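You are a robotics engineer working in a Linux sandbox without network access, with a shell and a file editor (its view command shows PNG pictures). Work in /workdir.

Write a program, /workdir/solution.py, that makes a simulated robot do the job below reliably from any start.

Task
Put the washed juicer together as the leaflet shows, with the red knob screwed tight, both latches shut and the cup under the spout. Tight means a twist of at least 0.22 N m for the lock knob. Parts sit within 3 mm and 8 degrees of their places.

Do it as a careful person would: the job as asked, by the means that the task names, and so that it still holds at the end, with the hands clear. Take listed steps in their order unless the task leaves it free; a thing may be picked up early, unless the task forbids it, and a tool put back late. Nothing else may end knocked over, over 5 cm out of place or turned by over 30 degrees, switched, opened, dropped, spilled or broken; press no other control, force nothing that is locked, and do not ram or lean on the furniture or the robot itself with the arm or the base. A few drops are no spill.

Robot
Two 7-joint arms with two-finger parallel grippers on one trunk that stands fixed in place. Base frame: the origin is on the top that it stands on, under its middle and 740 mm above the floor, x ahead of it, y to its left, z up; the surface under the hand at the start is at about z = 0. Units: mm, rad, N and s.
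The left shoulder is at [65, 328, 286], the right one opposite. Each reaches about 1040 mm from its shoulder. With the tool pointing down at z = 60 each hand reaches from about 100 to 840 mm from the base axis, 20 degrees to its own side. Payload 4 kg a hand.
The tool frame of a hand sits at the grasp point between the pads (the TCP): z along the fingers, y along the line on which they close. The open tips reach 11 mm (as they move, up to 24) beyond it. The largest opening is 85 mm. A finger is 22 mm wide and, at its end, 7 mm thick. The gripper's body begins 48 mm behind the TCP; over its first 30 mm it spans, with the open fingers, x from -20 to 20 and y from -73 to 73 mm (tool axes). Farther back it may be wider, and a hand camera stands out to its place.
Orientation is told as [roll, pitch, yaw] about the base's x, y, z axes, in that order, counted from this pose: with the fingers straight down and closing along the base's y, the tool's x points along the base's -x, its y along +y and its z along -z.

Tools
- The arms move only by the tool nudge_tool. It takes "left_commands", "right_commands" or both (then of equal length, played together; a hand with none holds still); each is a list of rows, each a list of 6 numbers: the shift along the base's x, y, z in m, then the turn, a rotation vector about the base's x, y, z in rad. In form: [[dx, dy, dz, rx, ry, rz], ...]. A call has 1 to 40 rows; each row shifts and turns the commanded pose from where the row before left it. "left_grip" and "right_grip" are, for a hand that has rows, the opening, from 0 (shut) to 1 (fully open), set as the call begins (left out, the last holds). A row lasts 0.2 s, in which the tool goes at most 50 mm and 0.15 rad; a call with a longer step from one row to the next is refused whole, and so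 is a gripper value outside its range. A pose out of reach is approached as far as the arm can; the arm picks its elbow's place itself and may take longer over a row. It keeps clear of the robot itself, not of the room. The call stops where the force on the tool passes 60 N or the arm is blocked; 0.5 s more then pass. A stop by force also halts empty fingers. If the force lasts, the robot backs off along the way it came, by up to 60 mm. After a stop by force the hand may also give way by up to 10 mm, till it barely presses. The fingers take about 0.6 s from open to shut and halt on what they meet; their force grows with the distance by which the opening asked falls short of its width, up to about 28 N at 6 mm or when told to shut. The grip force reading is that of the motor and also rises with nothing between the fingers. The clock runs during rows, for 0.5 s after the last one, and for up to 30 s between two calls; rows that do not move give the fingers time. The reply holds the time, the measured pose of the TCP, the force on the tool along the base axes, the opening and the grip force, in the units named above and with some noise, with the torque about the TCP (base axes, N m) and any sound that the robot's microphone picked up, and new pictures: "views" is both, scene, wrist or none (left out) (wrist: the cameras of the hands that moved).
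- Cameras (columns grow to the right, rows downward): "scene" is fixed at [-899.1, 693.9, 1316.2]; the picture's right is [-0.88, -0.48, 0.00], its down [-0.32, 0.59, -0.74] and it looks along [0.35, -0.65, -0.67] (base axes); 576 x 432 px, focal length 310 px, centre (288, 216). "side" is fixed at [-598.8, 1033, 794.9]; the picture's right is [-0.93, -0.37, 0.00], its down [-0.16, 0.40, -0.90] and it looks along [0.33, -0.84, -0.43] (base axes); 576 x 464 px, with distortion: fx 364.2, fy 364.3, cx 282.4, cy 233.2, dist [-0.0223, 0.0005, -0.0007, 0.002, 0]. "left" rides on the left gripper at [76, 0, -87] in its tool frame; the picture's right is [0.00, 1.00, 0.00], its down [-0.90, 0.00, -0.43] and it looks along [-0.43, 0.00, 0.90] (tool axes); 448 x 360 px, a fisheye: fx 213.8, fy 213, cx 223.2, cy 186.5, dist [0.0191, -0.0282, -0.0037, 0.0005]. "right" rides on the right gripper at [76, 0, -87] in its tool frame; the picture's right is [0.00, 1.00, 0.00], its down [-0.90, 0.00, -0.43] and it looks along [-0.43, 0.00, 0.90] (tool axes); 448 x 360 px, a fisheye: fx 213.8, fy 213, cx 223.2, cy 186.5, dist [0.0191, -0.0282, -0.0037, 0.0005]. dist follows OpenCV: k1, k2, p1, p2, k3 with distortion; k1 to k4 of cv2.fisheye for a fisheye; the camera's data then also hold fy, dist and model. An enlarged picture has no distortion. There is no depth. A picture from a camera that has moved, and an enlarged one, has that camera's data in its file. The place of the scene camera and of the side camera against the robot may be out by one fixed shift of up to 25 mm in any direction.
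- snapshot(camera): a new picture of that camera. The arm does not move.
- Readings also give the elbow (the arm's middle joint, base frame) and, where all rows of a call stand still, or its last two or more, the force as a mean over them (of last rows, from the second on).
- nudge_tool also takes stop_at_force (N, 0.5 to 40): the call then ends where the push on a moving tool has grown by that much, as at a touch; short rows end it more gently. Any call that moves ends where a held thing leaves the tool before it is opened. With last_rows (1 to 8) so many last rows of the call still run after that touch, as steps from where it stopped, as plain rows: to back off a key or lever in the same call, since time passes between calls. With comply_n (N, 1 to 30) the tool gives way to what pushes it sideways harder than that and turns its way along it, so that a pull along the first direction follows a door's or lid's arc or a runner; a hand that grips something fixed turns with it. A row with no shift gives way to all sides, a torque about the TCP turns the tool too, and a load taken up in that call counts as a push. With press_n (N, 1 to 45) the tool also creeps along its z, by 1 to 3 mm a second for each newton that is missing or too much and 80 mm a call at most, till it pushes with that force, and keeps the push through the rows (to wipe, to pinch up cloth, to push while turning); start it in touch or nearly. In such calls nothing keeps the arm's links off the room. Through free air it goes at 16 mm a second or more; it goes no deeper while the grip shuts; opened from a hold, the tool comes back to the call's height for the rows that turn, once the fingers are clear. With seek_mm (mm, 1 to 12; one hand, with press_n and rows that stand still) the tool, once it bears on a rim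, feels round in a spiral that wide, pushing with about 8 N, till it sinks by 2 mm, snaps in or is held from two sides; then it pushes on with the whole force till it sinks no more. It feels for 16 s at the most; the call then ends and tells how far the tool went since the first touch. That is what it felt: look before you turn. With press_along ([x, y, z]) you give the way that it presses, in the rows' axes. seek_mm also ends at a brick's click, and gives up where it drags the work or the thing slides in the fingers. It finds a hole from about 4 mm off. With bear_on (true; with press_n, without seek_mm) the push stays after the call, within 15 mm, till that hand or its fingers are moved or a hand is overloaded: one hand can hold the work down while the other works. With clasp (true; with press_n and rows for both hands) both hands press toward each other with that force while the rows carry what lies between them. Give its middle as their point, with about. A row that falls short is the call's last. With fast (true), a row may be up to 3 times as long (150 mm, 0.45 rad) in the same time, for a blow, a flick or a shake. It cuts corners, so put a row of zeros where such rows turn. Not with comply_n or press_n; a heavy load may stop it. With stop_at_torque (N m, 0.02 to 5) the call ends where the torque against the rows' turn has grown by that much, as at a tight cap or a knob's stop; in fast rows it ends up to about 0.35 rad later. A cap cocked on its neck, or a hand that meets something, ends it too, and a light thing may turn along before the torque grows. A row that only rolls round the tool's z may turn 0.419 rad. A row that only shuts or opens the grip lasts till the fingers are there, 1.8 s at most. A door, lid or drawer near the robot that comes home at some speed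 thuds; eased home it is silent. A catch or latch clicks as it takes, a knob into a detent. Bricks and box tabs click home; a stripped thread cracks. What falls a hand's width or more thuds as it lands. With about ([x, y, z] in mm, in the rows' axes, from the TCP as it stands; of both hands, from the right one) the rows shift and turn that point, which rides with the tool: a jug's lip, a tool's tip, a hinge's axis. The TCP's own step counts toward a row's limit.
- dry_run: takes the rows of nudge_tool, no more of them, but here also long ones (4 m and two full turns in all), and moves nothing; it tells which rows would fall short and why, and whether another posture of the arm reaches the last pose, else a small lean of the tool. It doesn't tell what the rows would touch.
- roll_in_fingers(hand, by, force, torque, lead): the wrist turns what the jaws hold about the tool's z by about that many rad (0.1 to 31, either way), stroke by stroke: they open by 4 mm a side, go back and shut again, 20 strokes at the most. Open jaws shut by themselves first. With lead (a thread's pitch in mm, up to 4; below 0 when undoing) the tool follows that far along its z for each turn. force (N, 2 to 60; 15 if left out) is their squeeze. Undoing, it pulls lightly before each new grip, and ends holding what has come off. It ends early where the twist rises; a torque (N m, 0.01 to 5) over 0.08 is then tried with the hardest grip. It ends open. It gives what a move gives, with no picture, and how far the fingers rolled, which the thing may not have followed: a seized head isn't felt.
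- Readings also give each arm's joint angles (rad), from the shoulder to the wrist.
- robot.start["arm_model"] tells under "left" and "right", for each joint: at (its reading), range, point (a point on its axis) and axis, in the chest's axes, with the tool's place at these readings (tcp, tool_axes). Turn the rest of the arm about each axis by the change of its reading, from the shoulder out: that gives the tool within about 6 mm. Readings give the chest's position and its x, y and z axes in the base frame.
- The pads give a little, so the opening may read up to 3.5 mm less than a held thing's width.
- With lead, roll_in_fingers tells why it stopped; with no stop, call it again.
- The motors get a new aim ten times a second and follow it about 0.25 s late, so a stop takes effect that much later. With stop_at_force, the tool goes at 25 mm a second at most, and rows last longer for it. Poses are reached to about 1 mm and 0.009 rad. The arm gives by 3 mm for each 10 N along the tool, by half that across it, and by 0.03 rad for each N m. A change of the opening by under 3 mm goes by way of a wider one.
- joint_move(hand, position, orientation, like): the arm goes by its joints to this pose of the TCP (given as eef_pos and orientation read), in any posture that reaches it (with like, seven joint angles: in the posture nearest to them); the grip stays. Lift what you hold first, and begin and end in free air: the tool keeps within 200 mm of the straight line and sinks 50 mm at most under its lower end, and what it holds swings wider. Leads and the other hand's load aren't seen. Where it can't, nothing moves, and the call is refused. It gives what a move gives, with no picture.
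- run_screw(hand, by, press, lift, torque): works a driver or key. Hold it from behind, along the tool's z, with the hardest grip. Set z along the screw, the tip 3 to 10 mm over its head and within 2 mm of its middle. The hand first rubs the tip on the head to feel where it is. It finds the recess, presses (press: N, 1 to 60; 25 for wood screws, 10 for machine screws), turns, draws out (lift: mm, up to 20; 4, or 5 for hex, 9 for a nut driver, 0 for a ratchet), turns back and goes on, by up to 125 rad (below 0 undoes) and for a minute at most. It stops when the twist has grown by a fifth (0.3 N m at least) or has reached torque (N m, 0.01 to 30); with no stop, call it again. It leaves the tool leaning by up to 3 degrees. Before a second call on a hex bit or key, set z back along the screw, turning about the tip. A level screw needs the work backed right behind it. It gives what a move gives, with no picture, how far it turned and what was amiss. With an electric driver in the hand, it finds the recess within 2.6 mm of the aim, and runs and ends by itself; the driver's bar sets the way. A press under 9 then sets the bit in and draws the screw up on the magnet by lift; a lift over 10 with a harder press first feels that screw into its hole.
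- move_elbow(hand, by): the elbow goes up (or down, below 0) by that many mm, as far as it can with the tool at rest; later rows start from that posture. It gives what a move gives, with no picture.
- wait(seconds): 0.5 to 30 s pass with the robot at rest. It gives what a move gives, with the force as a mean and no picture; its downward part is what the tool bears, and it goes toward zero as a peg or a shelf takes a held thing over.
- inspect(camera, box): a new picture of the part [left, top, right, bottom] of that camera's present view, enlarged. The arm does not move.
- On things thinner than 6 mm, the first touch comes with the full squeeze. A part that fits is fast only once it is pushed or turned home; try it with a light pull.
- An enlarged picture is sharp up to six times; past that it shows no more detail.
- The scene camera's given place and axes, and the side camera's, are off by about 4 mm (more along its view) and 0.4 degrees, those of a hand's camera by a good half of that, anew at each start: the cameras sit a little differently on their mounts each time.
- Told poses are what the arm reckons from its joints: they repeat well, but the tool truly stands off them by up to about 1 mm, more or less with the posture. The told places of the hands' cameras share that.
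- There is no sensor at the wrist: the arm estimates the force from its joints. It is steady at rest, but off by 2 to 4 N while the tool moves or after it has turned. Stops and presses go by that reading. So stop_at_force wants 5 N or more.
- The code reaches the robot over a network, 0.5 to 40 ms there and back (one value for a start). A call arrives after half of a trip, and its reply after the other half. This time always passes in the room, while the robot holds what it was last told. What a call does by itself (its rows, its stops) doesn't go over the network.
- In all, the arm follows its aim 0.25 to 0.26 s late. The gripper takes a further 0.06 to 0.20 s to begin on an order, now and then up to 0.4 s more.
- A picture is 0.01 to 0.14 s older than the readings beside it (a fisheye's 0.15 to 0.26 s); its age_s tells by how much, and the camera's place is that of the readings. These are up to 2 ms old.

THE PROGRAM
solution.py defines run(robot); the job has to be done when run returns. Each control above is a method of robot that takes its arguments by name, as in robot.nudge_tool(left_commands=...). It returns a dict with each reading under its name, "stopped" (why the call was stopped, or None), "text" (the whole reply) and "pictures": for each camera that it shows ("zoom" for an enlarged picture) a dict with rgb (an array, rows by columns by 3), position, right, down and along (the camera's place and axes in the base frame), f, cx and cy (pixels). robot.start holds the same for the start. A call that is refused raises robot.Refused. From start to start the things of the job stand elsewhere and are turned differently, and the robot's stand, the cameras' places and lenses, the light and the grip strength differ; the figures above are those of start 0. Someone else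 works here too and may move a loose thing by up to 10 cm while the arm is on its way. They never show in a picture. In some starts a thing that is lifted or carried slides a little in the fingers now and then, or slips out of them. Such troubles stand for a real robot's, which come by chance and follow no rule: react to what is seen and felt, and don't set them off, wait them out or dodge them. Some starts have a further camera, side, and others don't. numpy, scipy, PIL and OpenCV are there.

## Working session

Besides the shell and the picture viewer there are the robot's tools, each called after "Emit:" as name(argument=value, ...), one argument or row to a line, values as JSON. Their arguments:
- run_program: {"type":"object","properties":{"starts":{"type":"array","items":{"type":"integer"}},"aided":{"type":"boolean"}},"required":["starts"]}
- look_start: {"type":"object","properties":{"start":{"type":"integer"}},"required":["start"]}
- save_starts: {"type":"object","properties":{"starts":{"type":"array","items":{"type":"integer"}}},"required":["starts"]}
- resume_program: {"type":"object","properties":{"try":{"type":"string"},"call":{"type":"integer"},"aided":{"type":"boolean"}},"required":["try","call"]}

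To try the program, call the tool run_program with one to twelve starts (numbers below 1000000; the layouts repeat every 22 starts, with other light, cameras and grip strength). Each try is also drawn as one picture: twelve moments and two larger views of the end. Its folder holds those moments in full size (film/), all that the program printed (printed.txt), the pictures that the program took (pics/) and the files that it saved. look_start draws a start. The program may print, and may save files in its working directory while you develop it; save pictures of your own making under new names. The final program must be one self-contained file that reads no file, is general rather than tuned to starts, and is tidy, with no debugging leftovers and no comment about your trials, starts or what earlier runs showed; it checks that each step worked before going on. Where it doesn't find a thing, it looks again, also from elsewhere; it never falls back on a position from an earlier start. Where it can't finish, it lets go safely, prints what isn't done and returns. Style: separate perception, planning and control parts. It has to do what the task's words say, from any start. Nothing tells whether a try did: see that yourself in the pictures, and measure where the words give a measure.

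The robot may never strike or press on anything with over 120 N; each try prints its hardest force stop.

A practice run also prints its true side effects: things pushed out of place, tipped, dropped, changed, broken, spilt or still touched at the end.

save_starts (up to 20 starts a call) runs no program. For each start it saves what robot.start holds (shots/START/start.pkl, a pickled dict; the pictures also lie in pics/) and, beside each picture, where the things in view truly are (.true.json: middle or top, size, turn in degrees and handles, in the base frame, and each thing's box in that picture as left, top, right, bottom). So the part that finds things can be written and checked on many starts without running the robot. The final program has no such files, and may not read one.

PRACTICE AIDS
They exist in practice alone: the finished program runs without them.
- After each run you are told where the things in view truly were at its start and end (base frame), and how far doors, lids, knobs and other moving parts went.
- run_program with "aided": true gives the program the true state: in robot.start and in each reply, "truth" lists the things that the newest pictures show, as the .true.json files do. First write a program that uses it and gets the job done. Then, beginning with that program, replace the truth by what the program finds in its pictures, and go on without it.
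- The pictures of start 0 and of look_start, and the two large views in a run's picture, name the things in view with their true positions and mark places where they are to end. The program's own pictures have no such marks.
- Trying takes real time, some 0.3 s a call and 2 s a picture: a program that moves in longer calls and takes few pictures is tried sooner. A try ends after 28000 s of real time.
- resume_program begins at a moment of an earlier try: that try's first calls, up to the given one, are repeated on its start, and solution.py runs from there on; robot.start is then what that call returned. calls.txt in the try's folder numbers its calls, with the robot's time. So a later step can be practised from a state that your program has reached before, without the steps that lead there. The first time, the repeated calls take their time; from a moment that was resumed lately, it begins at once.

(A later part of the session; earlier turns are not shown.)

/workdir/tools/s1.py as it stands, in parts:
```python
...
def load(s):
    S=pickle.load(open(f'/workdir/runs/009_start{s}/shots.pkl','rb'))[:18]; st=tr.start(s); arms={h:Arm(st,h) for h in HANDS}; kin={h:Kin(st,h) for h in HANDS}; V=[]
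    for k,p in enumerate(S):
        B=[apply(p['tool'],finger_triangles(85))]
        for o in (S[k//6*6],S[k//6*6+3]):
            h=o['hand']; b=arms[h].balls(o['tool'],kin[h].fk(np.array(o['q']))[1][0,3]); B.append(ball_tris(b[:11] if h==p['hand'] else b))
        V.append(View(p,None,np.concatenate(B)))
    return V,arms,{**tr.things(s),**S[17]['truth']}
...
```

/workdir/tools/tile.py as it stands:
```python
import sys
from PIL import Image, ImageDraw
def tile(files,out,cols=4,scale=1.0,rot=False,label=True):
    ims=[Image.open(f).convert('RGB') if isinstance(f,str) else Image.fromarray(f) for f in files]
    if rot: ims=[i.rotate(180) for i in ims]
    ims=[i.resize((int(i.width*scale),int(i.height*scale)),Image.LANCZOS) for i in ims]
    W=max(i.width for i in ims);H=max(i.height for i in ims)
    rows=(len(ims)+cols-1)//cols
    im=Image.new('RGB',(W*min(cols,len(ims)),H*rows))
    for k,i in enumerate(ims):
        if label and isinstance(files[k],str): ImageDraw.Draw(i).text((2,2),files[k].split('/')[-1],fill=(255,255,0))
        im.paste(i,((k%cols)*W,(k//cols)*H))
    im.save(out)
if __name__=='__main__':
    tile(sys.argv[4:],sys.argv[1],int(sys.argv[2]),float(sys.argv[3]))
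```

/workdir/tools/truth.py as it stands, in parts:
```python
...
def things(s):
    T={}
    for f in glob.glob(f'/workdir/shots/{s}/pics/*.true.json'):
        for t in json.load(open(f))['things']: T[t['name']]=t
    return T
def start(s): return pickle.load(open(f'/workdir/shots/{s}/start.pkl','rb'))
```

```bash
cd /workdir && cat tools/hooks.py tools/x1.py tools/s1.py tools/common.py tools/build.py tools/fits.py tools/p3.py
```

```text
# ---- dev hooks
import sys, time, pickle, json, glob, traceback, re, resource
cv2.setNumThreads(1)
np.set_printoptions(precision=2, suppress=True, linewidth=200)
NAMES={'juicer motor unit':(MOTOR,(-28,36.5)),'juice bowl':(BOWL,(-18,40)),'pulp drawer':(DRAWER,(0,13)),'tasting cup':(CUP,(0,0)),'lock knob':(KNOB,(0,0)),'drive coupling':(COUPLING,(0,0)),'mesh basket':(BASKET,(0,0)),'food pusher':(PUSHER,(0,0)),'seal collar':(COLLAR,(0,0)),'feed dish':(DISH,(0,0)),'spout tip':(TIP,(0,0)),'juicer cover':(COVER,(0,40))}
TRUE_NAME={p.name:(n,o) for n,(p,o) in NAMES.items()}
class DEV: truth={}; log=None; calls=0; clock=0; n=0; job=None
class Proxy:
    def __init__(s,r): s._r=r; s.start=r.start; s.Refused=r.Refused; s._see(r.start)
    def _see(s,r):
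        for t in r.get('truth',[]): DEV.truth[t['name']]=dict(t,call=DEV.calls)
        DEV.clock=r.get('clock',DEV.clock)
    def __getattr__(s,n):
        def f(**k):
            a={x:(f'{len(v)}rows sum{np.round(np.sum(v,0)*[1e3,1e3,1e3,1,1,1],2).tolist()}' if x.endswith('commands') else np.round(v,2).tolist() if not isinstance(v,str) else v) for x,v in k.items()}
            try: r=getattr(s._r,n)(**k)
            except s.Refused as e:
                DEV.calls+=1; DEV.log.write(f'      . {DEV.calls} {n} {a} REFUSED {e}\n'); raise
            DEV.calls+=1; s._see(r)
            h=k.get('hand') or ('left' if 'left_commands' in k else 'right')
            extra={x:v for x,v in r.items() if x not in('text','pictures','truth','clock') and not x.startswith(('left_','right_','chest')) and v is not None}
            rd='' if h+'_eef_pos' not in r else f"p{np.array(r[h+'_eef_pos'])} F{np.array(r[h+'_contact_force'])} T{np.array(r[h+'_ft_torque'])} w{r[h+'_width']} q{np.array(r[h+'_joint angles'])}"
            if n=='inspect': extra=''
            DEV.log.write(f'      . {DEV.calls} t{DEV.clock} {n} {a} {rd} {extra}\n'); DEV.log.flush()
            return r
        return f
def true_err(part,pose):
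    n,off=TRUE_NAME[part.name]; t=DEV.truth.get(n)
    if t is None: return ''
    c=apply(pose,(-off[0],-off[1],t['size'][2]/2)); y=wrap(yaw_of(pose)-math.radians(t['yaw']),part.period) if part.period else 0
    return f"err{c-t['centre']} yaw{math.degrees(y):.1f} tilt{math.degrees(tilt_of(pose)):.1f}/{t['tilt']} age{DEV.calls-t['call']}"
def note(*w):
    out=[]; part=None
    for x in w:
        if isinstance(x,Part): part=x; out.append(x.name)
        elif isinstance(x,Finding): out.append(f"#{DEV.n} at{x.pose[:3,3]} s{x.score:.2f} n{x.points} {true_err(part,x.pose) if part else ''}")
        elif isinstance(x,float): out.append(f'{x:.3f}')
        else: out.append(str(x).replace('\n',' '))
    DEV.log.write(f'[{DEV.calls} t{DEV.clock:.0f} c{time.process_time():.0f}] '+' '.join(out)+'\n'); DEV.log.flush()
def overlay(v,shape,pose,others):
    im=v.rgb.copy(); t=Trace(v,shape,pose,others)
    if len(t):
        for p,s in zip(t.drawn(pose)[1],t.support(pose)): im[int(round(p[1])),int(round(p[0]))]=(0,255,255) if s>.5 else (255,0,255)
    return im
def pack(v): return dict(png=cv2.imencode('.png',v.rgb)[1],f=v.f,cx=v.centre[0],cy=v.centre[1],told=v.told,mount=v.mount.copy(),blockers=v.blockers.astype(np.float32))
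_locate=locate
def locate(views,shape,pose,span,swing,loose,others=None,about=None):
    r=_locate(views,shape,pose,span,swing,loose,others,about); DEV.n+=1
    os.makedirs('fits',exist_ok=True)
    name=[p.name for p in PARTS+(MOTOR,) if p.shape is shape]
    pickle.dump(dict(views=[pack(v) for v in views],shape=name[0] if name else vars(shape),pose=pose,span=span,swing=swing,loose=loose,others=None if others is None else others.astype(np.float32),about=about,result=tuple(r),truth=DEV.truth,
        caller=sys._getframe(1).f_code.co_name,things={n:p for n,(s,p) in DEV.job.scene.things.items()},tools={n:(h.tool,h.width) for n,h in DEV.job.hands.items()}),open(f'fits/{DEV.n:03d}.pkl','wb'))
    for k,v in enumerate(views): cv2.imwrite(f'fits/{DEV.n:03d}{"abcdefgh"[k%8]}.png',overlay(v,shape,r.pose,others)[...,::-1])
    return r
def tpose(t,off=(0,0)): return upright(*t['centre'][:2],0,math.radians(t['yaw']))@shift(*off)
def saved_truth(s):
    T={}
    for f in glob.glob(f'/workdir/shots/{s}/pics/*.true.json'):
        for t in json.load(open(f))['things']: T[t['name']]=t
    return T
def start_number(): return int(os.getcwd().split('start')[-1].split('_')[0])
def truth_survey(job):
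    sc=job.scene; T=saved_truth(start_number()%22); rng=np.random.default_rng(start_number())
    for n,t in T.items():
        if n in NAMES: sc.put(NAMES[n][0],tpose(t,NAMES[n][1])@upright(*rng.normal(0,2,2),0,rng.normal(0,.02)))
        elif 'leaflet' in n: sc.things[n]=(LEAFLET,tpose(t)); sc.wall=t['centre'][0]+100
    M=sc.pose(MOTOR)
    if 'juicer leaflet' not in sc.things:
        sc.things['juicer leaflet']=(LEAFLET,upright(M[0,3]+250,M[1,3]-210,0,-math.pi/2)); sc.wall=max(M[0,3]+340,700)
    for s in(1,-1): sc.put_latch(s,LATCH_OPEN)
    for n,h in job.hands.items():
        r=sc.rest_pose(n); h.swing(r,sc.reach(n,r)[1][0])
def dev_run(robot,body):
    DEV.log=open('log.txt','w'); robot=Proxy(robot); t0=time.time()
    try:
        DEV.job=job=Job(robot); body(job)
    except Exception as e:
        DEV.log.write(traceback.format_exc()); print('EXC',repr(e)[:150])
    print(f'clock {DEV.clock:.0f} real {time.time()-t0:.0f} cpu {time.process_time():.0f} mem {resource.getrusage(0).ru_maxrss>>10}')
def run(robot):
    def body(job):
        truth_survey(job); job.work()
    dev_run(robot,body)
from common import *
import pickle,time,glob
from dev import Kin
from tile import tile
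cv2.setNumThreads(1)
BALL=Shape.lathe([(0.45,-.95),(1.05,-.35),(1.05,.35),(0.45,.95)]).triangles
def ball_tris(balls):
    o=np.array([(1,0,0),(0,1,0),(-1,0,0),(0,-1,0)])*1.45; t=np.array([[o[k],o[(k+1)%4],(0,0,1.45)] for k in range(4)]); t=np.concatenate([t,t[:,::-1]*(1,1,-1)])
    return (balls[:,None,None,:3]+t*balls[:,None,None,3:]).reshape(-1,3,3)
def load(s):
    S=pickle.load(open(f'/workdir/runs/009_start{s}/shots.pkl','rb'))[:18]; st=tr.start(s); arms={h:Arm(st,h) for h in HANDS}; kin={h:Kin(st,h) for h in HANDS}; V=[]
    for k,p in enumerate(S):
        B=[apply(p['tool'],finger_triangles(85))]
        for o in (S[k//6*6],S[k//6*6+3]):
            h=o['hand']; b=arms[h].balls(o['tool'],kin[h].fk(np.array(o['q']))[1][0,3]); B.append(ball_tris(b[:11] if h==p['hand'] else b))
        V.append(View(p,None,np.concatenate(B)))
    return V,arms,{**tr.things(s),**S[17]['truth']}
if __name__=='__main__':
  for s in eval(sys.argv[1]):
    V,arms,T=load(s); sc=Scene(arms); t0=time.time()
    known=np.concatenate([sh.solid(p) for sh,p in sc.things.values()])
    O=Overview(V,(-120,-1150),(780,650),known); out=[]
    for n,(p,off) in NAMES.items():
        C=O.candidates(p.shape,p.period,8); tp=tpose(T[n],off)
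        d=[np.linalg.norm(c[:2,3]-tp[:2,3]) for c,_ in C]; k=int(np.argmin(d))
        out.append(f"{p.name.split()[-1][:4]} r{k} d{d[k]:.0f} y{math.degrees(wrap(yaw_of(C[k][0])-yaw_of(tp),p.period)) if p.period else 0:.0f} {C[k][1]:.2f}/{C[1 if k==0 else 0][1]:.2f}")
    print(s,'|'.join(out),round(time.time()-t0,1),flush=True)
    tile([np.uint8(np.clip(np.hypot(*O.level(k))*255,0,255)) for k in (0,2,10,12)],'/workdir/view/a.png',2,1.2)
import sys; sys.path[:0]=['/workdir/src','/workdir/tools']
from f_planning import *
import truth as tr
NAMES={'juicer motor unit':(MOTOR,(-28,36.5)),'juice bowl':(BOWL,(-18,40)),'pulp drawer':(DRAWER,(0,13)),'tasting cup':(CUP,(0,0)),'lock knob':(KNOB,(0,0)),'drive coupling':(COUPLING,(0,0)),'mesh basket':(BASKET,(0,0)),'food pusher':(PUSHER,(0,0)),'seal collar':(COLLAR,(0,0)),'feed dish':(DISH,(0,0)),'spout tip':(TIP,(0,0)),'juicer cover':(COVER,(0,40))}
def tpose(t,off=(0,0)): return upright(*t['centre'][:2],t['foot_top_z'][0] if 'foot_top_z' in t else 0,math.radians(t['yaw']))@shift(*off)
def fill(sc,T):
    for n,t in T.items():
        if n in NAMES: sc.put(NAMES[n][0],tpose(t,NAMES[n][1]))
        elif 'leaflet' in n: sc.things[n]=(LEAFLET,tpose(t)); sc.wall=t['centre'][0]+100
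    M=sc.pose(MOTOR)
    if 'juicer leaflet' not in sc.things:
        sc.things['juicer leaflet']=(LEAFLET,upright(M[0,3]+270,M[1,3]-210,0,-math.pi/2)); sc.wall=max(M[0,3]+370,700)
    for s in(1,-1): sc.put_latch(s,LATCH_OPEN)
def scene_of(s):
    st=tr.start(s); sc=Scene({h:Arm(st,h) for h in HANDS}); fill(sc,tr.things(s))
    sc.idle={h:sc.rest_balls(h) for h in HANDS}; return sc
"""python3 tools/build.py [hook file]  -> solution.py"""
import sys,glob,re
out=[]
for f in sorted(glob.glob('/workdir/src/[a-z]_*.py')):
    s=re.sub(r'^from [a-z]_\w+ import \*\n','',open(f).read(),flags=re.M).strip('\n'); out.append(s)
s='\n\n\n'.join(out)+'\n'
if len(sys.argv)>1:
    s="import os\nos.environ['OMP_NUM_THREADS']=os.environ['OPENBLAS_NUM_THREADS']='1'\n"+s
    for h in sys.argv[1:]: s+='\n\n'+open(f'/workdir/tools/{h}.py').read()
else:
    s=re.sub(r'^def note\(.*\n    pass\n\n\n','',s,flags=re.M)
    s=re.sub(r'^ *note\(.*\n','',s,flags=re.M)
open('/workdir/solution.py','w').write(s); compile(s,'solution.py','exec'); print(len(s.splitlines()),'lines')
import sys,glob; sys.path.insert(0,'/workdir/tools')
from tile import tile
# fits.py cols scale RUN:n,n RUN:n ...
F=[]
for a in sys.argv[3:]:
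    r,ns=a.split(':'); d=glob.glob(f'/workdir/runs/{r}')[0]
    for n in ns.split(','):
        k=''.join(c for c in n if c.isdigit()); F+=sorted(glob.glob(f'{d}/fits/{int(k):03d}{n[len(k):] or "?"}.png'))
tile(F,'/workdir/view/a.png',int(sys.argv[1]),float(sys.argv[2]))
from common import *
import time
for s in eval(sys.argv[1]):
    sc=scene_of(s); M=sc.pose(MOTOR); out=[]; t0=time.time()
    for p in PARTS:
        for k in range(3):
            b=plan_step(sc,p)
            if b is None: out.append(p.name.upper()+'--'); sc.put(p,sc.seats(p)[0]); break
            pk,pl,home=b; g=p.grasps[pk.grasp]; h=pk.hand
            a=shift(*pk.lift)@sc.pose(p)@g.tool; z=shift(*pl.lead[0])@pl.target@g.tool
            rest=sc.rest_pose(h); w0=sc.route(h,rest,sc.reach(h,rest)[1][0],a,pk.opening)
            sc.take(p); w1=sc.route(h,a,sc.reach(h,a)[1][0],z,g.width,apply(inverse(g.tool),p.shape.skin(8.)))
            sc.put(p,pl.target)
            if not home or k or w0 is None or w1 is None or p is DRAWER: out.append(f"{p.name.split()[-1][:4]} {h[0]}{round(math.degrees(math.acos(-g.tool[2,2])))}"+('' if home else '>'+str(np.round(pl.target[:2,3]).astype(int)))+(' NOWAY0' if w0 is None else '')+(' NOWAY1' if w1 is None else '')+(f' run{np.linalg.norm(pl.lead[-1]):.0f}' if p is DRAWER and home else ''))
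            if home: break
        if p is COVER:
            for sd in(1,-1): sc.things[f'latch {sd}']=(LATCH,M@latch_pose(sd,0))
    print(s,'; '.join(out),'|',round(time.time()-t0),flush=True)
```

```bash
cd /workdir && sed -i "s/np.array(o\['q'\])/np.array(o['q'][h])/" tools/s1.py && export OMP_NUM_THREADS=1 OPENBLAS_NUM_THREADS=1 && cd tools && cat explore2.py | head -40 && cat truth.py && timeout 550 python3 s1.py "[0,1,3]" 2>&1 | cut -c1-600
```

```text
import sys,time; sys.path.insert(0,'/workdir/tools')
from dev import *
def views(b,robot,h,todo):
    for name,rad,dist,els,off in todo:
        for el,n in els:
            cand=[]
            t=b.truth[name]; X=apply(upright(*t['centre'],math.radians(t['yaw'])),off)
            for az in range(0,360,20):
              for dd in (1,1.3,1.6):
                T=look_pose(X,dist*dd,el,az,up=15)
                if not free(T,b.truth): continue
                q,ok,P=b.kin[h].ik(T,b.q(h)[None],it=40)
                if ok[0] and P[0,3:,2].min()>130: cand.append((np.abs(q[0]-b.q(h)).max()+dd*4,az,T,q[0]))
                break
            cand.sort(key=lambda c:c[0]); used=[]
            for c,az,T,q in cand:
                if len(used)>=n: break
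                if any(abs(wrap(az-u,360))<70 for u in used): continue
                try:
                    U=b.pose(h); U[2,3]=max(U[2,3],260); b.go(h,U)
                    U=T.copy(); U[2,3]=max(U[2,3],260); b.jm(h,U,q); b.go(h,T,pad=1)
                except robot.Refused as e:
                    continue
                if gap(b.pose(h),T)[0]>20: continue
                b.zoom(h,X,rad,f'{name} {el} {az}'); used.append(az); b.save()
def run(robot):
    b=Bot(robot); b.st0pics=robot.start['pictures']
    import truth as tr
    s=[s for s in range(22) if tr.things(s)['juicer motor unit']['centre']==b.truth['juicer motor unit']['centre']][0]
    b.truth.update(tr.things(s)); t0=time.time()
    if s==9:
        G=frame([400,-130,380],TOOL_DOWN@rot([0,0,math.pi/2]))
        b.jm('left',frame([400,350,420],TOOL_DOWN)); b.jm('right',G)
        X=G[:3,3]+[0,0,60]
        b.jm('left',look_pose(X,260,0,90,up=12))
        for g in (1,0.7,0.4,0.15,0):
            b.grip('right',g); b.zoom('left',X,110,f'grip {g}'); b.zoom('right',b.pose('right')[:3,3],65,f'own {g}')
        for a in (math.pi/2,math.pi):
            b.go('right',G@turn(z=-a),pad=1); b.zoom('left',X,130,f'side {a:.1f}')
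            b.zoom('left',X+[0,0,110],130,f'side {a:.1f}')
import json,glob,pickle
def things(s):
    T={}
    for f in glob.glob(f'/workdir/shots/{s}/pics/*.true.json'):
        for t in json.load(open(f))['things']: T[t['name']]=t
    return T
def start(s): return pickle.load(open(f'/workdir/shots/{s}/start.pkl','rb'))
0 unit r0 d6 y-2 0.71/0.36|bowl r0 d2 y-3 0.90/0.65|draw r7 d387 y33 0.43/0.49|cup r2 d4 y0 0.53/0.61|knob r2 d6 y0 0.67/1.07|coup r2 d4 y8 0.63/0.78|bask r0 d2 y-5 1.10/0.82|push r1 d3 y0 0.74/0.78|coll r1 d4 y0 0.87/0.89|dish r1 d3 y0 0.92/1.13|tip r1 d494 y-152 0.57/0.68|cove r2 d3 y-2 0.42/0.68 7.0
1 unit r0 d5 y0 0.65/0.35|bowl r0 d2 y1 0.91/0.68|draw r0 d2 y-1 0.48/0.47|cup r2 d3 y0 0.58/0.63|knob r2 d1 y0 0.69/0.90|coup r2 d3 y-3 0.58/0.71|bask r0 d2 y-7 0.93/0.86|push r1 d2 y0 0.58/0.66|coll r0 d2 y0 0.92/0.85|dish r0 d1 y0 0.95/0.90|tip r5 d4 y9 0.49/0.61|cove r2 d3 y3 0.45/0.68 7.1
3 unit r0 d6 y2 0.69/0.43|bowl r0 d3 y-1 0.96/0.68|draw r0 d8 y-0 0.48/0.46|cup r0 d5 y0 0.72/0.64|knob r1 d6 y0 0.85/1.05|coup r2 d2 y-8 0.70/0.75|bask r0 d4 y3 0.87/0.85|push r7 d4 y0 0.50/0.71|coll r1 d4 y0 0.89/0.89|dish r0 d2 y0 0.97/0.92|tip r2 d469 y-30 0.55/0.70|cove r1 d4 y6 0.55/0.64 6.7
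```

View /workdir/view/a.png

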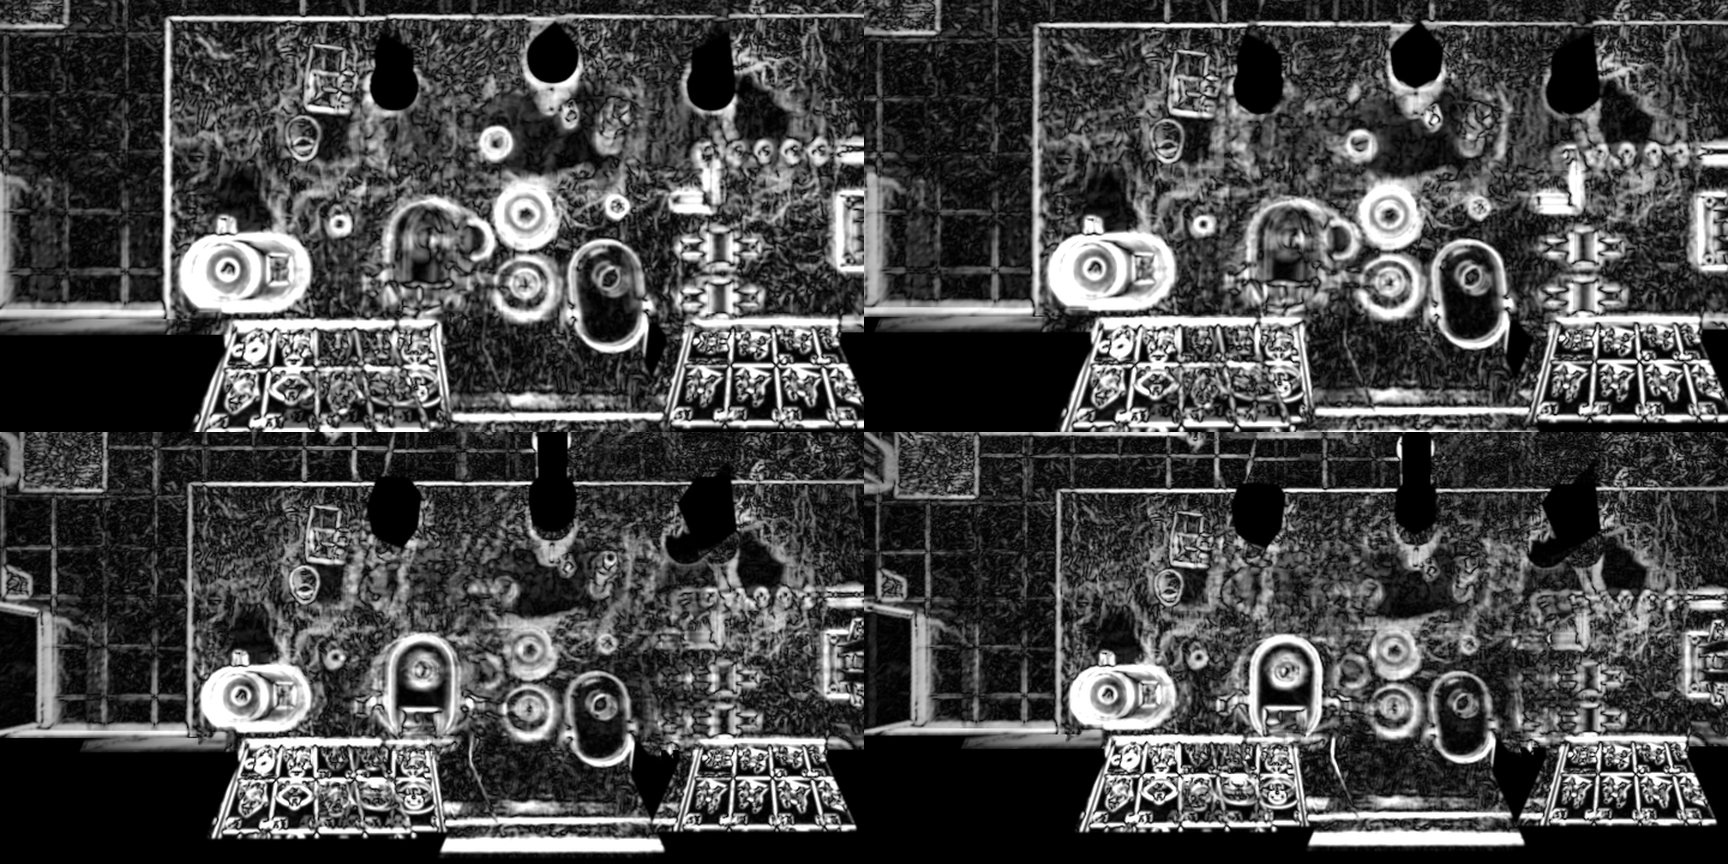

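```bash
cd /workdir/tools && python3 - <<'E'
import pickle,numpy as np
from tile import tile
S=pickle.load(open('/workdir/runs/009_start3/shots.pkl','rb'))[:18]
np.set_printoptions(precision=1,suppress=True)
for p in S: print(p['hand'],p['tool'][:3,3],p['position'],p['along'],round(p['f']),p.get('box'))
tile([p['rgb'] for p in S],'/workdir/view/b.png',6,0.7)
E
```

```text
left [429.2 -15.9 406.4] [376.4 -16.6 509.4] [ 0.2  0.  -1. ] 193 None
left [429.2 -15.9 406.4] [376.4 -16.5 509.5] [ 0.2  0.  -1. ] 194 None
left [429.2 -15.9 406.4] [376.5 -16.5 509.5] [ 0.2  0.  -1. ] 427 None
right [ 410.2 -498.7  405.6] [ 360.7 -498.4  510.5] [ 0.2 -0.  -1. ] 193 None
right [ 410.2 -498.7  405.6] [ 360.7 -498.3  510.6] [ 0.2 -0.  -1. ] 194 None
right [ 410.2 -498.7  405.6] [ 360.7 -498.3  510.6] [ 0.2 -0.  -1. ] 427 None
left [427.7  11.9 407.8] [376.5  11.9 511.8] [ 0.2 -0.  -1. ] 193 None
left [427.7  11.9 407.8] [376.5  11.9 511.8] [ 0.2 -0.  -1. ] 194 None
left [427.7  11.9 407.8] [376.5  11.9 511.8] [ 0.2 -0.  -1. ] 427 None
right [ 410.3 -502.4  404.4] [ 360.7 -502.2  509.5] [ 0.2 -0.  -1. ] 193 None
right [ 410.3 -502.4  404.4] [ 360.7 -502.2  509.5] [ 0.2 -0.  -1. ] 194 None
right [ 410.3 -502.4  404.4] [ 360.7 -502.2  509.5] [ 0.2 -0.  -1. ] 427 None
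left [419.7 416.1 416.8] [376.4 415.8 524.1] [ 0.1 -0.  -1. ] 193 None
left [419.7 416.1 416.8] [376.4 415.8 524.1] [ 0.1  0.  -1. ] 194 None
left [419.7 416.1 416.8] [376.4 415.7 524.1] [ 0.1  0.  -1. ] 427 None
right [ 418.8 -318.3  418.8] [ 375.3 -318.3  526.5] [ 0.1  0.  -1. ] 193 None
right [ 418.8 -318.3  418.8] [ 375.3 -318.3  526.5] [ 0.1  0.  -1. ] 194 None
right [ 418.8 -318.3  418.8] [ 375.3 -318.3  526.5] [ 0.1  0.  -1. ] 427 None
```

View /workdir/view/b.png

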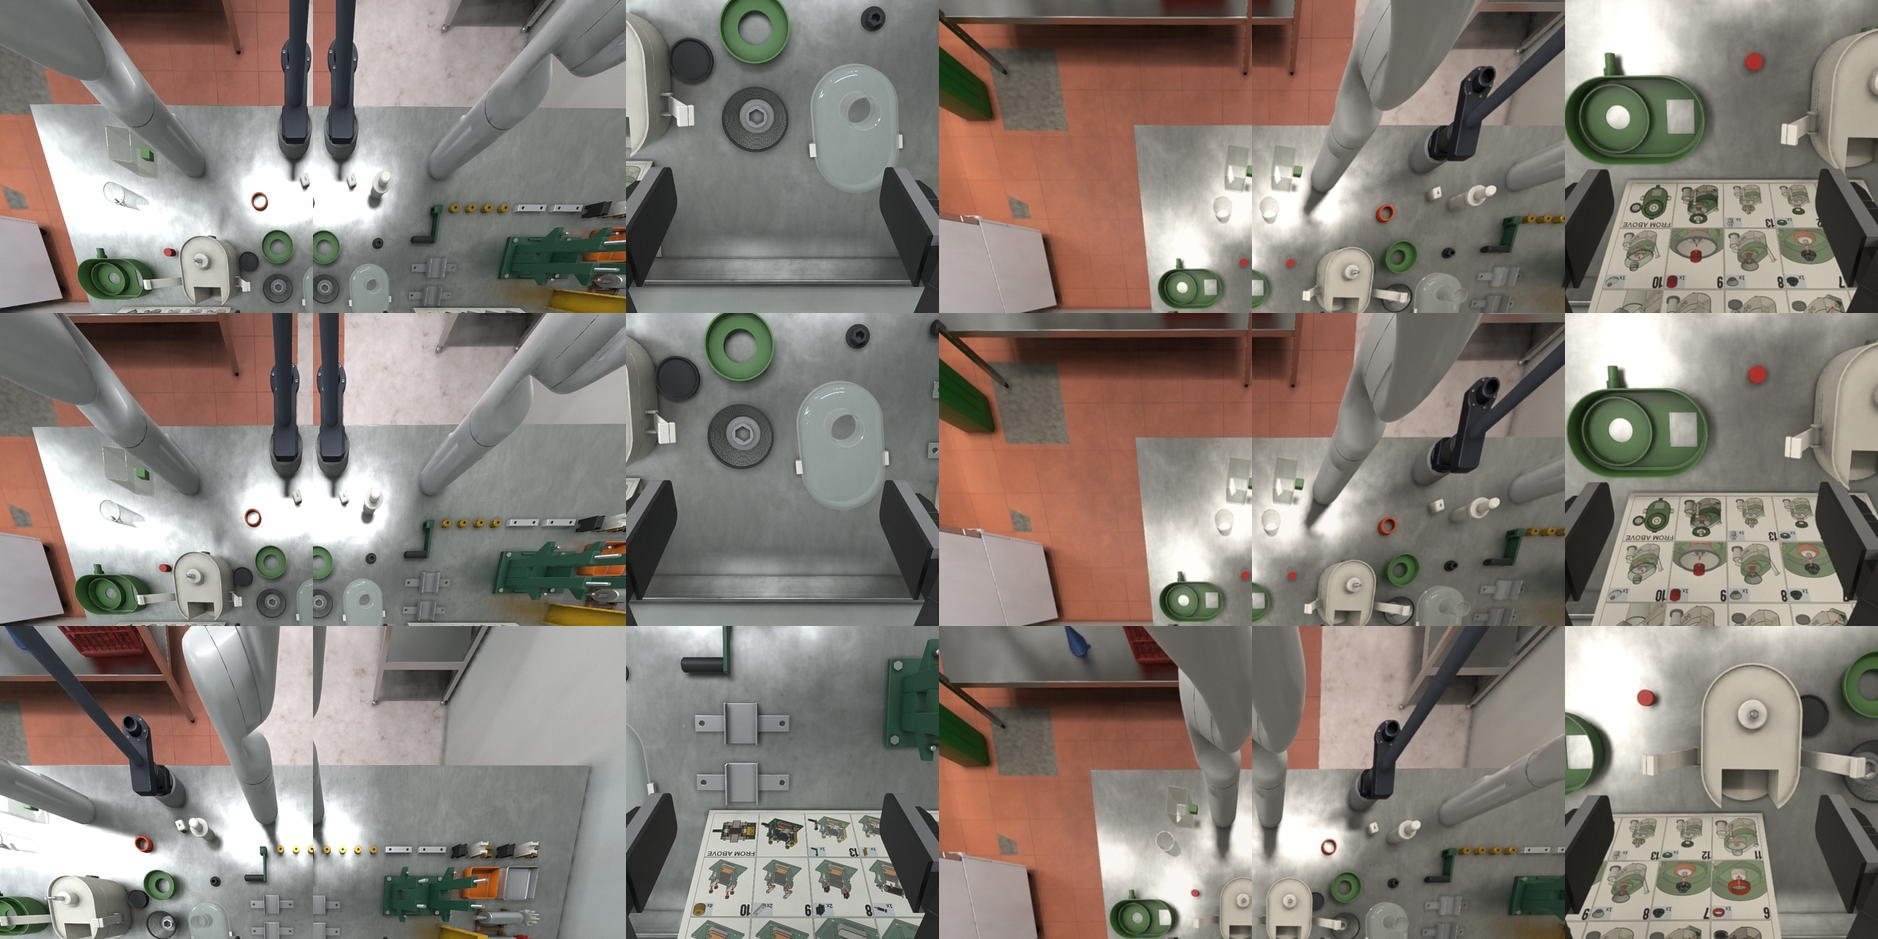

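View /workdir/view/layouts.png

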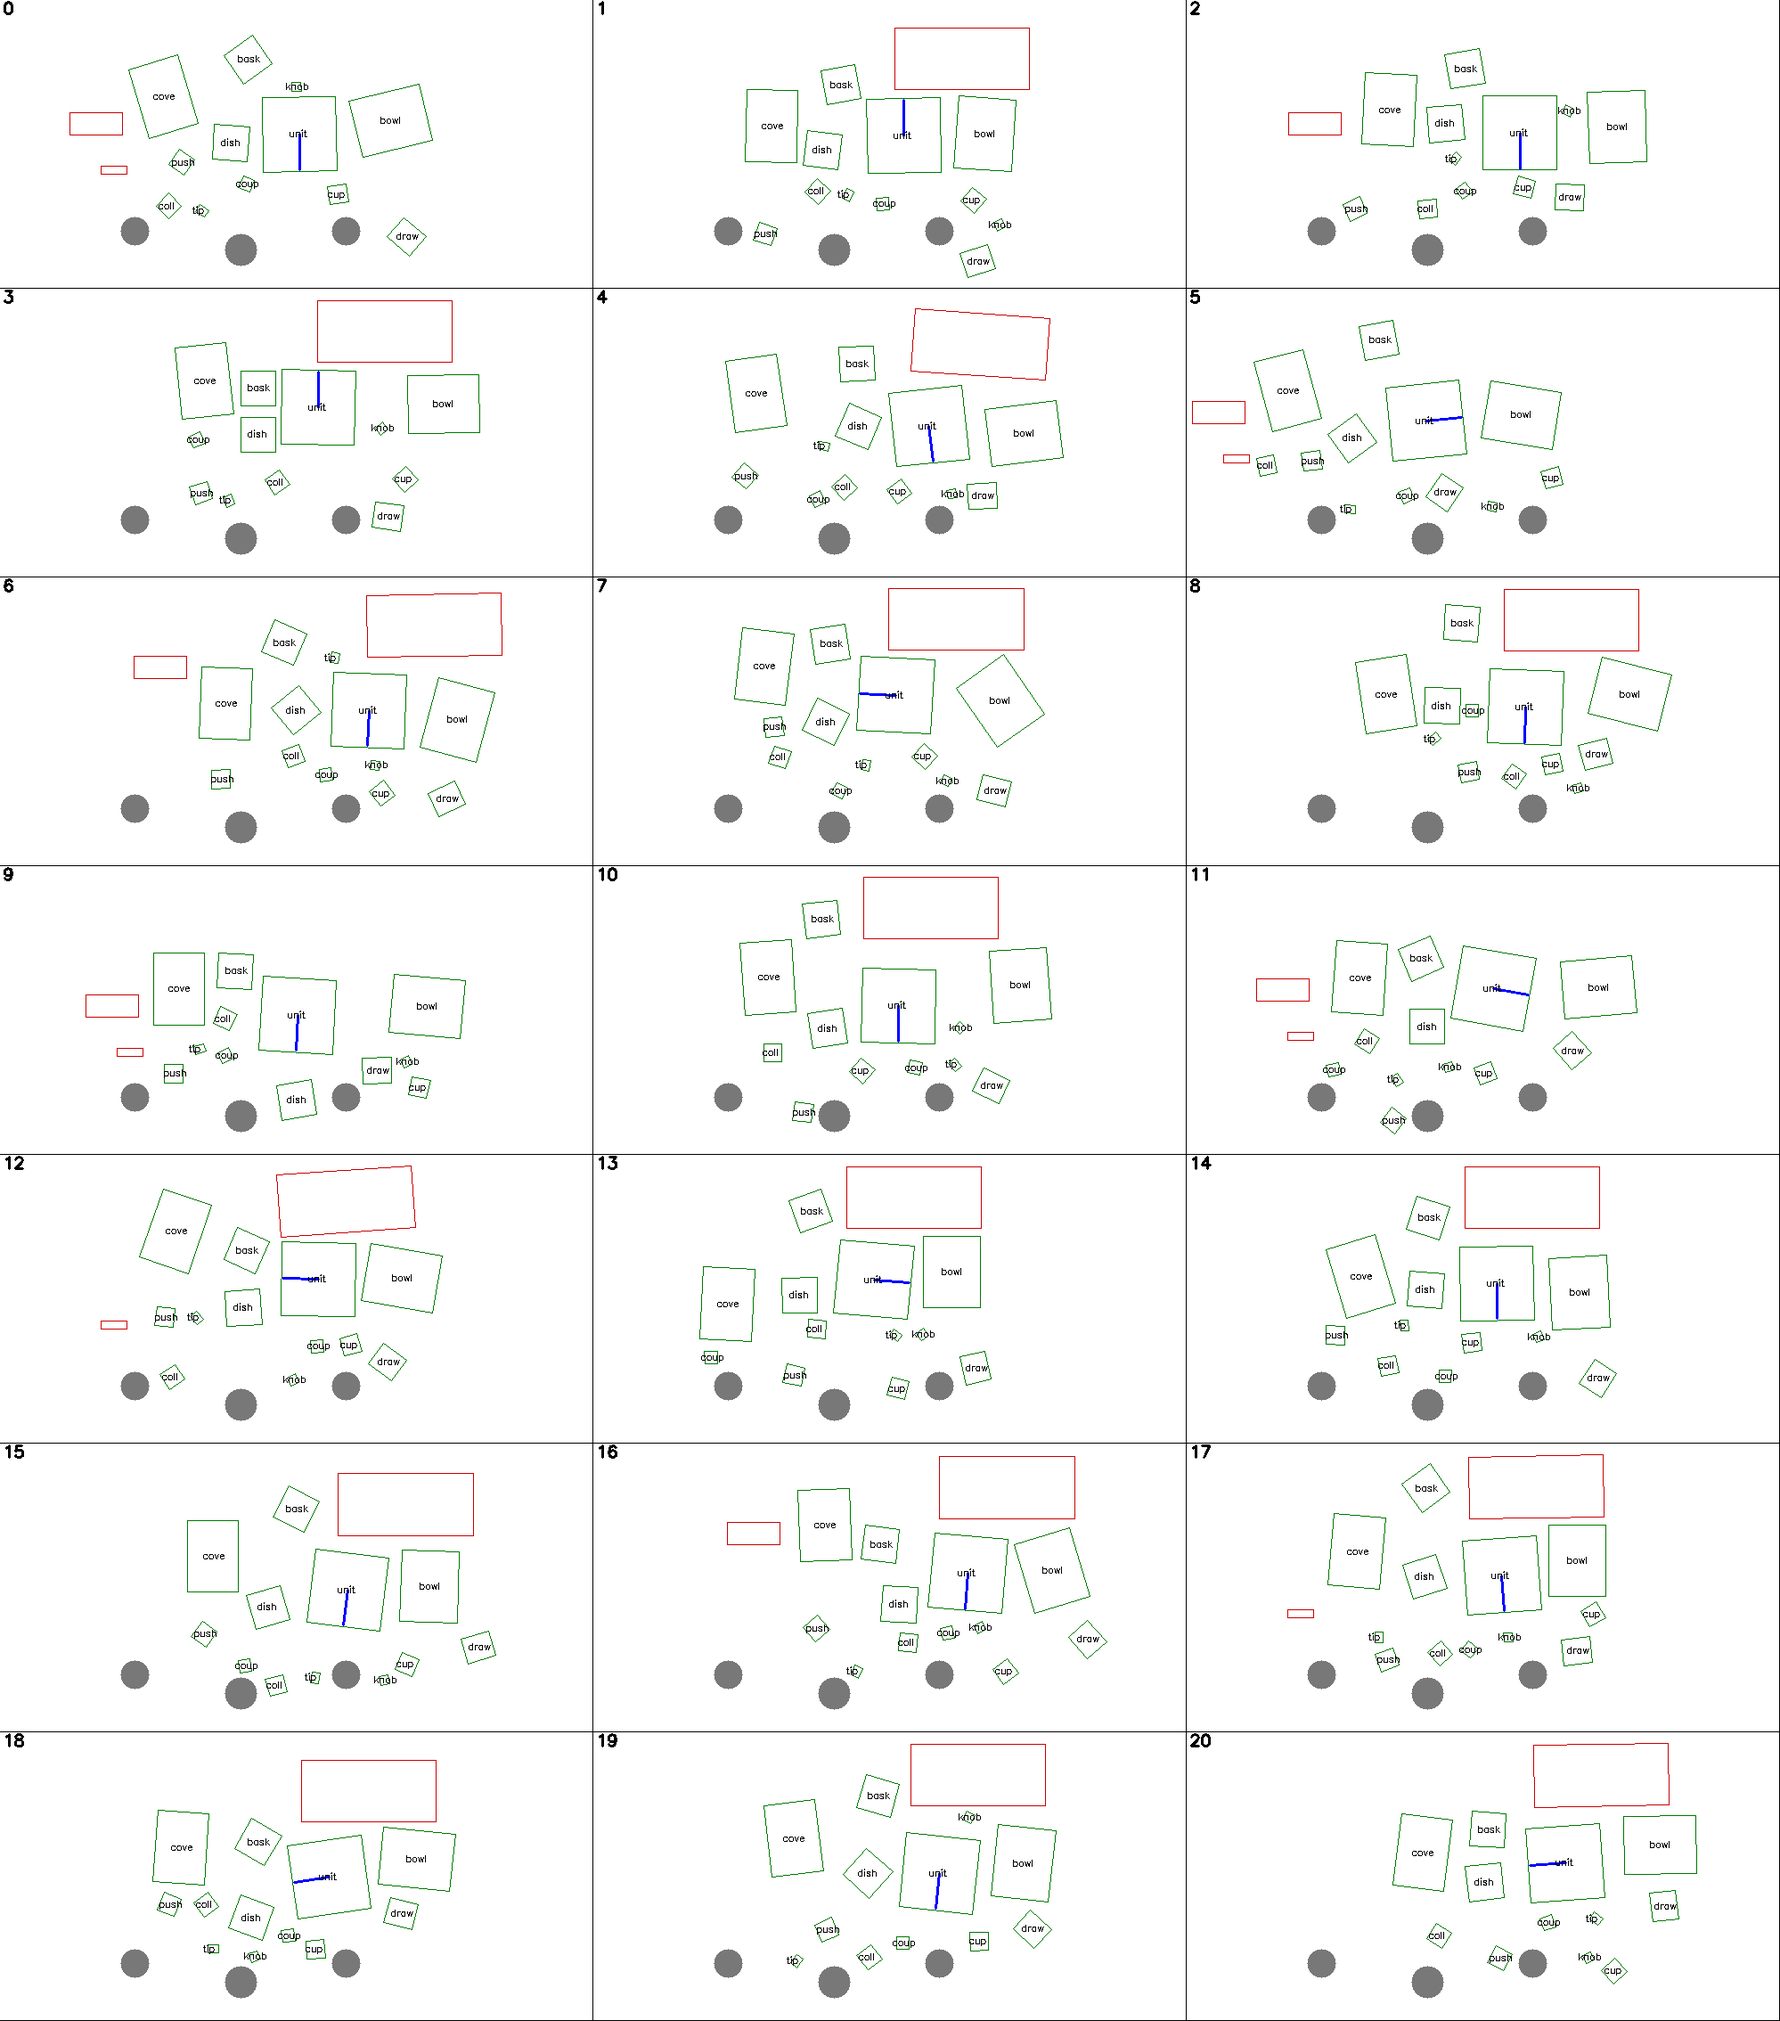

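```bash
cd /workdir/tools && python3 - <<'E'
import truth as tr, numpy as np
for s in range(22):
    st=tr.start(s); T=tr.things(s)
    print(s,st['left_eef_pos'],st['left_orientation'],st['right_eef_pos'],st['right_orientation'],st['chest position'],[ (n[:6],np.round(t['centre'][:2]).astype(int).tolist(),round(t['yaw'])) for n,t in T.items() if 'leaflet' in n])
for n,t in tr.things(0).items(): print(n,t['centre'],t['size'])
E
```

```text
0 [359.8, 287.5, 388.7] [0.002, -0.002, -0.002] [371.5, -59.9, 341.6] [0.0, 0.0, 0.0] [-0.1, 0.1, 285.7] []
1 [366.2, 83.8, 386.3] [0.0, 0.002, 0.002] [391.8, -242.0, 382.5] [0.002, -0.002, -0.002] [-0.2, 0.0, 286.0] [('juicer', [597, -400], -90)]
2 [537.0, 89.0, 298.7] [0.0, -0.002, 0.0] [370.4, -272.1, 361.4] [0.0, 0.0, 0.0] [0.0, -0.1, 285.8] []
3 [453.8, 73.2, 374.0] [0.0, 0.0, 0.0] [377.0, -263.4, 356.7] [0.0, -0.002, 0.0] [-0.1, 0.0, 285.7] [('juicer', [647, -450], -90)]
4 [452.2, 84.9, 334.9] [0.0, 0.002, 0.002] [465.0, -281.0, 312.0] [0.0, 0.0, 0.002] [-0.0, -0.1, 285.7] [('juicer', [606, -457], -94)]
5 [389.1, 578.0, 342.4] [0.0, 0.0, -0.002] [375.1, 22.0, 375.1] [0.0, 0.0, 0.0] [-0.1, -0.1, 285.8] []
6 [543.4, -0.4, 294.4] [0.0, 0.0, 0.0] [424.3, -461.7, 299.7] [0.0, 0.0, 0.0] [-0.0, -0.1, 285.9] [('juicer', [631, -605], -89)]
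7 [438.1, 139.9, 352.4] [0.0, 0.0, 0.002] [487.4, -240.6, 321.3] [0.0, -0.002, 0.0] [0.2, -0.0, 285.9] [('juicer', [649, -382], -90)]
8 [460.3, -0.4, 388.9] [-0.002, -0.002, 0.0] [392.6, -480.1, 330.3] [0.0, 0.0, 0.0] [-0.0, 0.1, 285.8] [('juicer', [647, -450], -90)]
9 [342.6, 154.9, 381.3] [0.004, 0.0, -0.002] [350.0, -137.5, 385.8] [0.0, 0.0, 0.0] [0.2, -0.1, 285.9] []
10 [536.6, 85.6, 331.0] [0.0, 0.0, 0.002] [449.1, -306.0, 300.9] [0.0, 0.0, 0.0] [0.1, -0.0, 285.8] [('juicer', [650, -303], -90)]
11 [397.1, 232.6, 291.8] [0.0, -0.002, 0.0] [364.2, -93.3, 342.5] [0.0, 0.0, 0.0] [0.1, -0.1, 285.8] []
12 [413.5, 201.2, 332.7] [-0.002, 0.0, 0.002] [488.7, -238.2, 309.3] [0.0, 0.0, 0.0] [0.0, -0.1, 286.0] [('juicer', [635, -329], -86)]
13 [441.0, 130.2, 346.2] [0.0, 0.0, 0.0] [432.1, -157.1, 307.8] [0.0, 0.0, 0.002] [-0.2, -0.0, 285.8] [('juicer', [647, -250], -90)]
14 [437.5, 143.1, 351.5] [0.0, 0.002, 0.0] [421.3, -184.6, 344.7] [0.002, 0.0, 0.0] [-0.0, -0.2, 285.7] [('juicer', [647, -328], -90)]
15 [458.9, -27.6, 388.5] [0.0, 0.0, 0.0] [427.0, -619.1, 287.4] [0.002, 0.0, 0.002] [-0.1, 0.0, 285.7] [('juicer', [590, -515], -90)]
16 [540.1, -55.7, 308.5] [0.0, 0.0, 0.0] [323.2, -477.6, 385.7] [0.0, 0.0, 0.002] [0.0, 0.1, 285.7] [('juicer', [643, -540], -90)]
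17 [428.1, 167.7, 307.0] [0.0, 0.0, 0.002] [428.3, -167.4, 280.4] [0.0, 0.0, 0.002] [0.0, -0.0, 285.7] [('juicer', [645, -341], -89)]
18 [358.1, 115.3, 380.9] [0.0, 0.0, 0.0] [455.8, -296.5, 315.3] [0.0, -0.001, 0.0] [-0.2, -0.1, 285.6] [('juicer', [597, -400], -90)]
19 [459.4, -16.6, 388.8] [0.0, 0.0, 0.0] [425.5, -459.9, 386.3] [0.0, -0.002, 0.002] [0.1, -0.0, 285.7] [('juicer', [647, -450], -90)]
20 [451.8, -86.4, 310.0] [0.0, 0.0, 0.002] [442.9, -477.3, 320.9] [-0.002, 0.0, 0.001] [-0.1, -0.1, 285.9] [('juicer', [646, -543], -89)]
21 [541.5, -46.2, 303.4] [0.0, 0.0, 0.002] [409.5, -474.8, 326.6] [0.0, 0.0, 0.002] [0.0, -0.0, 285.7] [('cane m', [647, 100], -90)]
juicer motor unit [361.0, -184.0, 72.0] [230.0, 231.0, 144.0]
pulp drawer [42.0, -518.0, 39.0] [80.0, 90.0, 78.0]
juice bowl [404.0, -469.0, 23.0] [180.0, 224.0, 45.0]
seal collar [138.0, 223.0, 8.0] [56.0, 56.0, 15.0]
drive coupling [207.0, -19.0, 8.0] [38.0, 39.0, 16.0]
mesh basket [594.0, -23.0, 19.0] [108.0, 108.0, 38.0]
juicer cover [479.0, 240.0, 40.0] [160.0, 224.0, 80.0]
feed dish [334.0, 30.0, 15.0] [110.0, 110.0, 30.0]
food pusher [274.0, 183.0, 43.0] [58.0, 58.0, 86.0]
spout tip [122.0, 119.0, 13.0] [33.0, 25.0, 25.0]
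tasting cup [174.0, -304.0, 40.0] [57.0, 57.0, 80.0]
lock knob [509.0, -174.0, 11.0] [28.0, 28.0, 22.0]Traceback (most recent call last):
  File "<stdin>", line 5, in <module>
KeyError: 'size'
```

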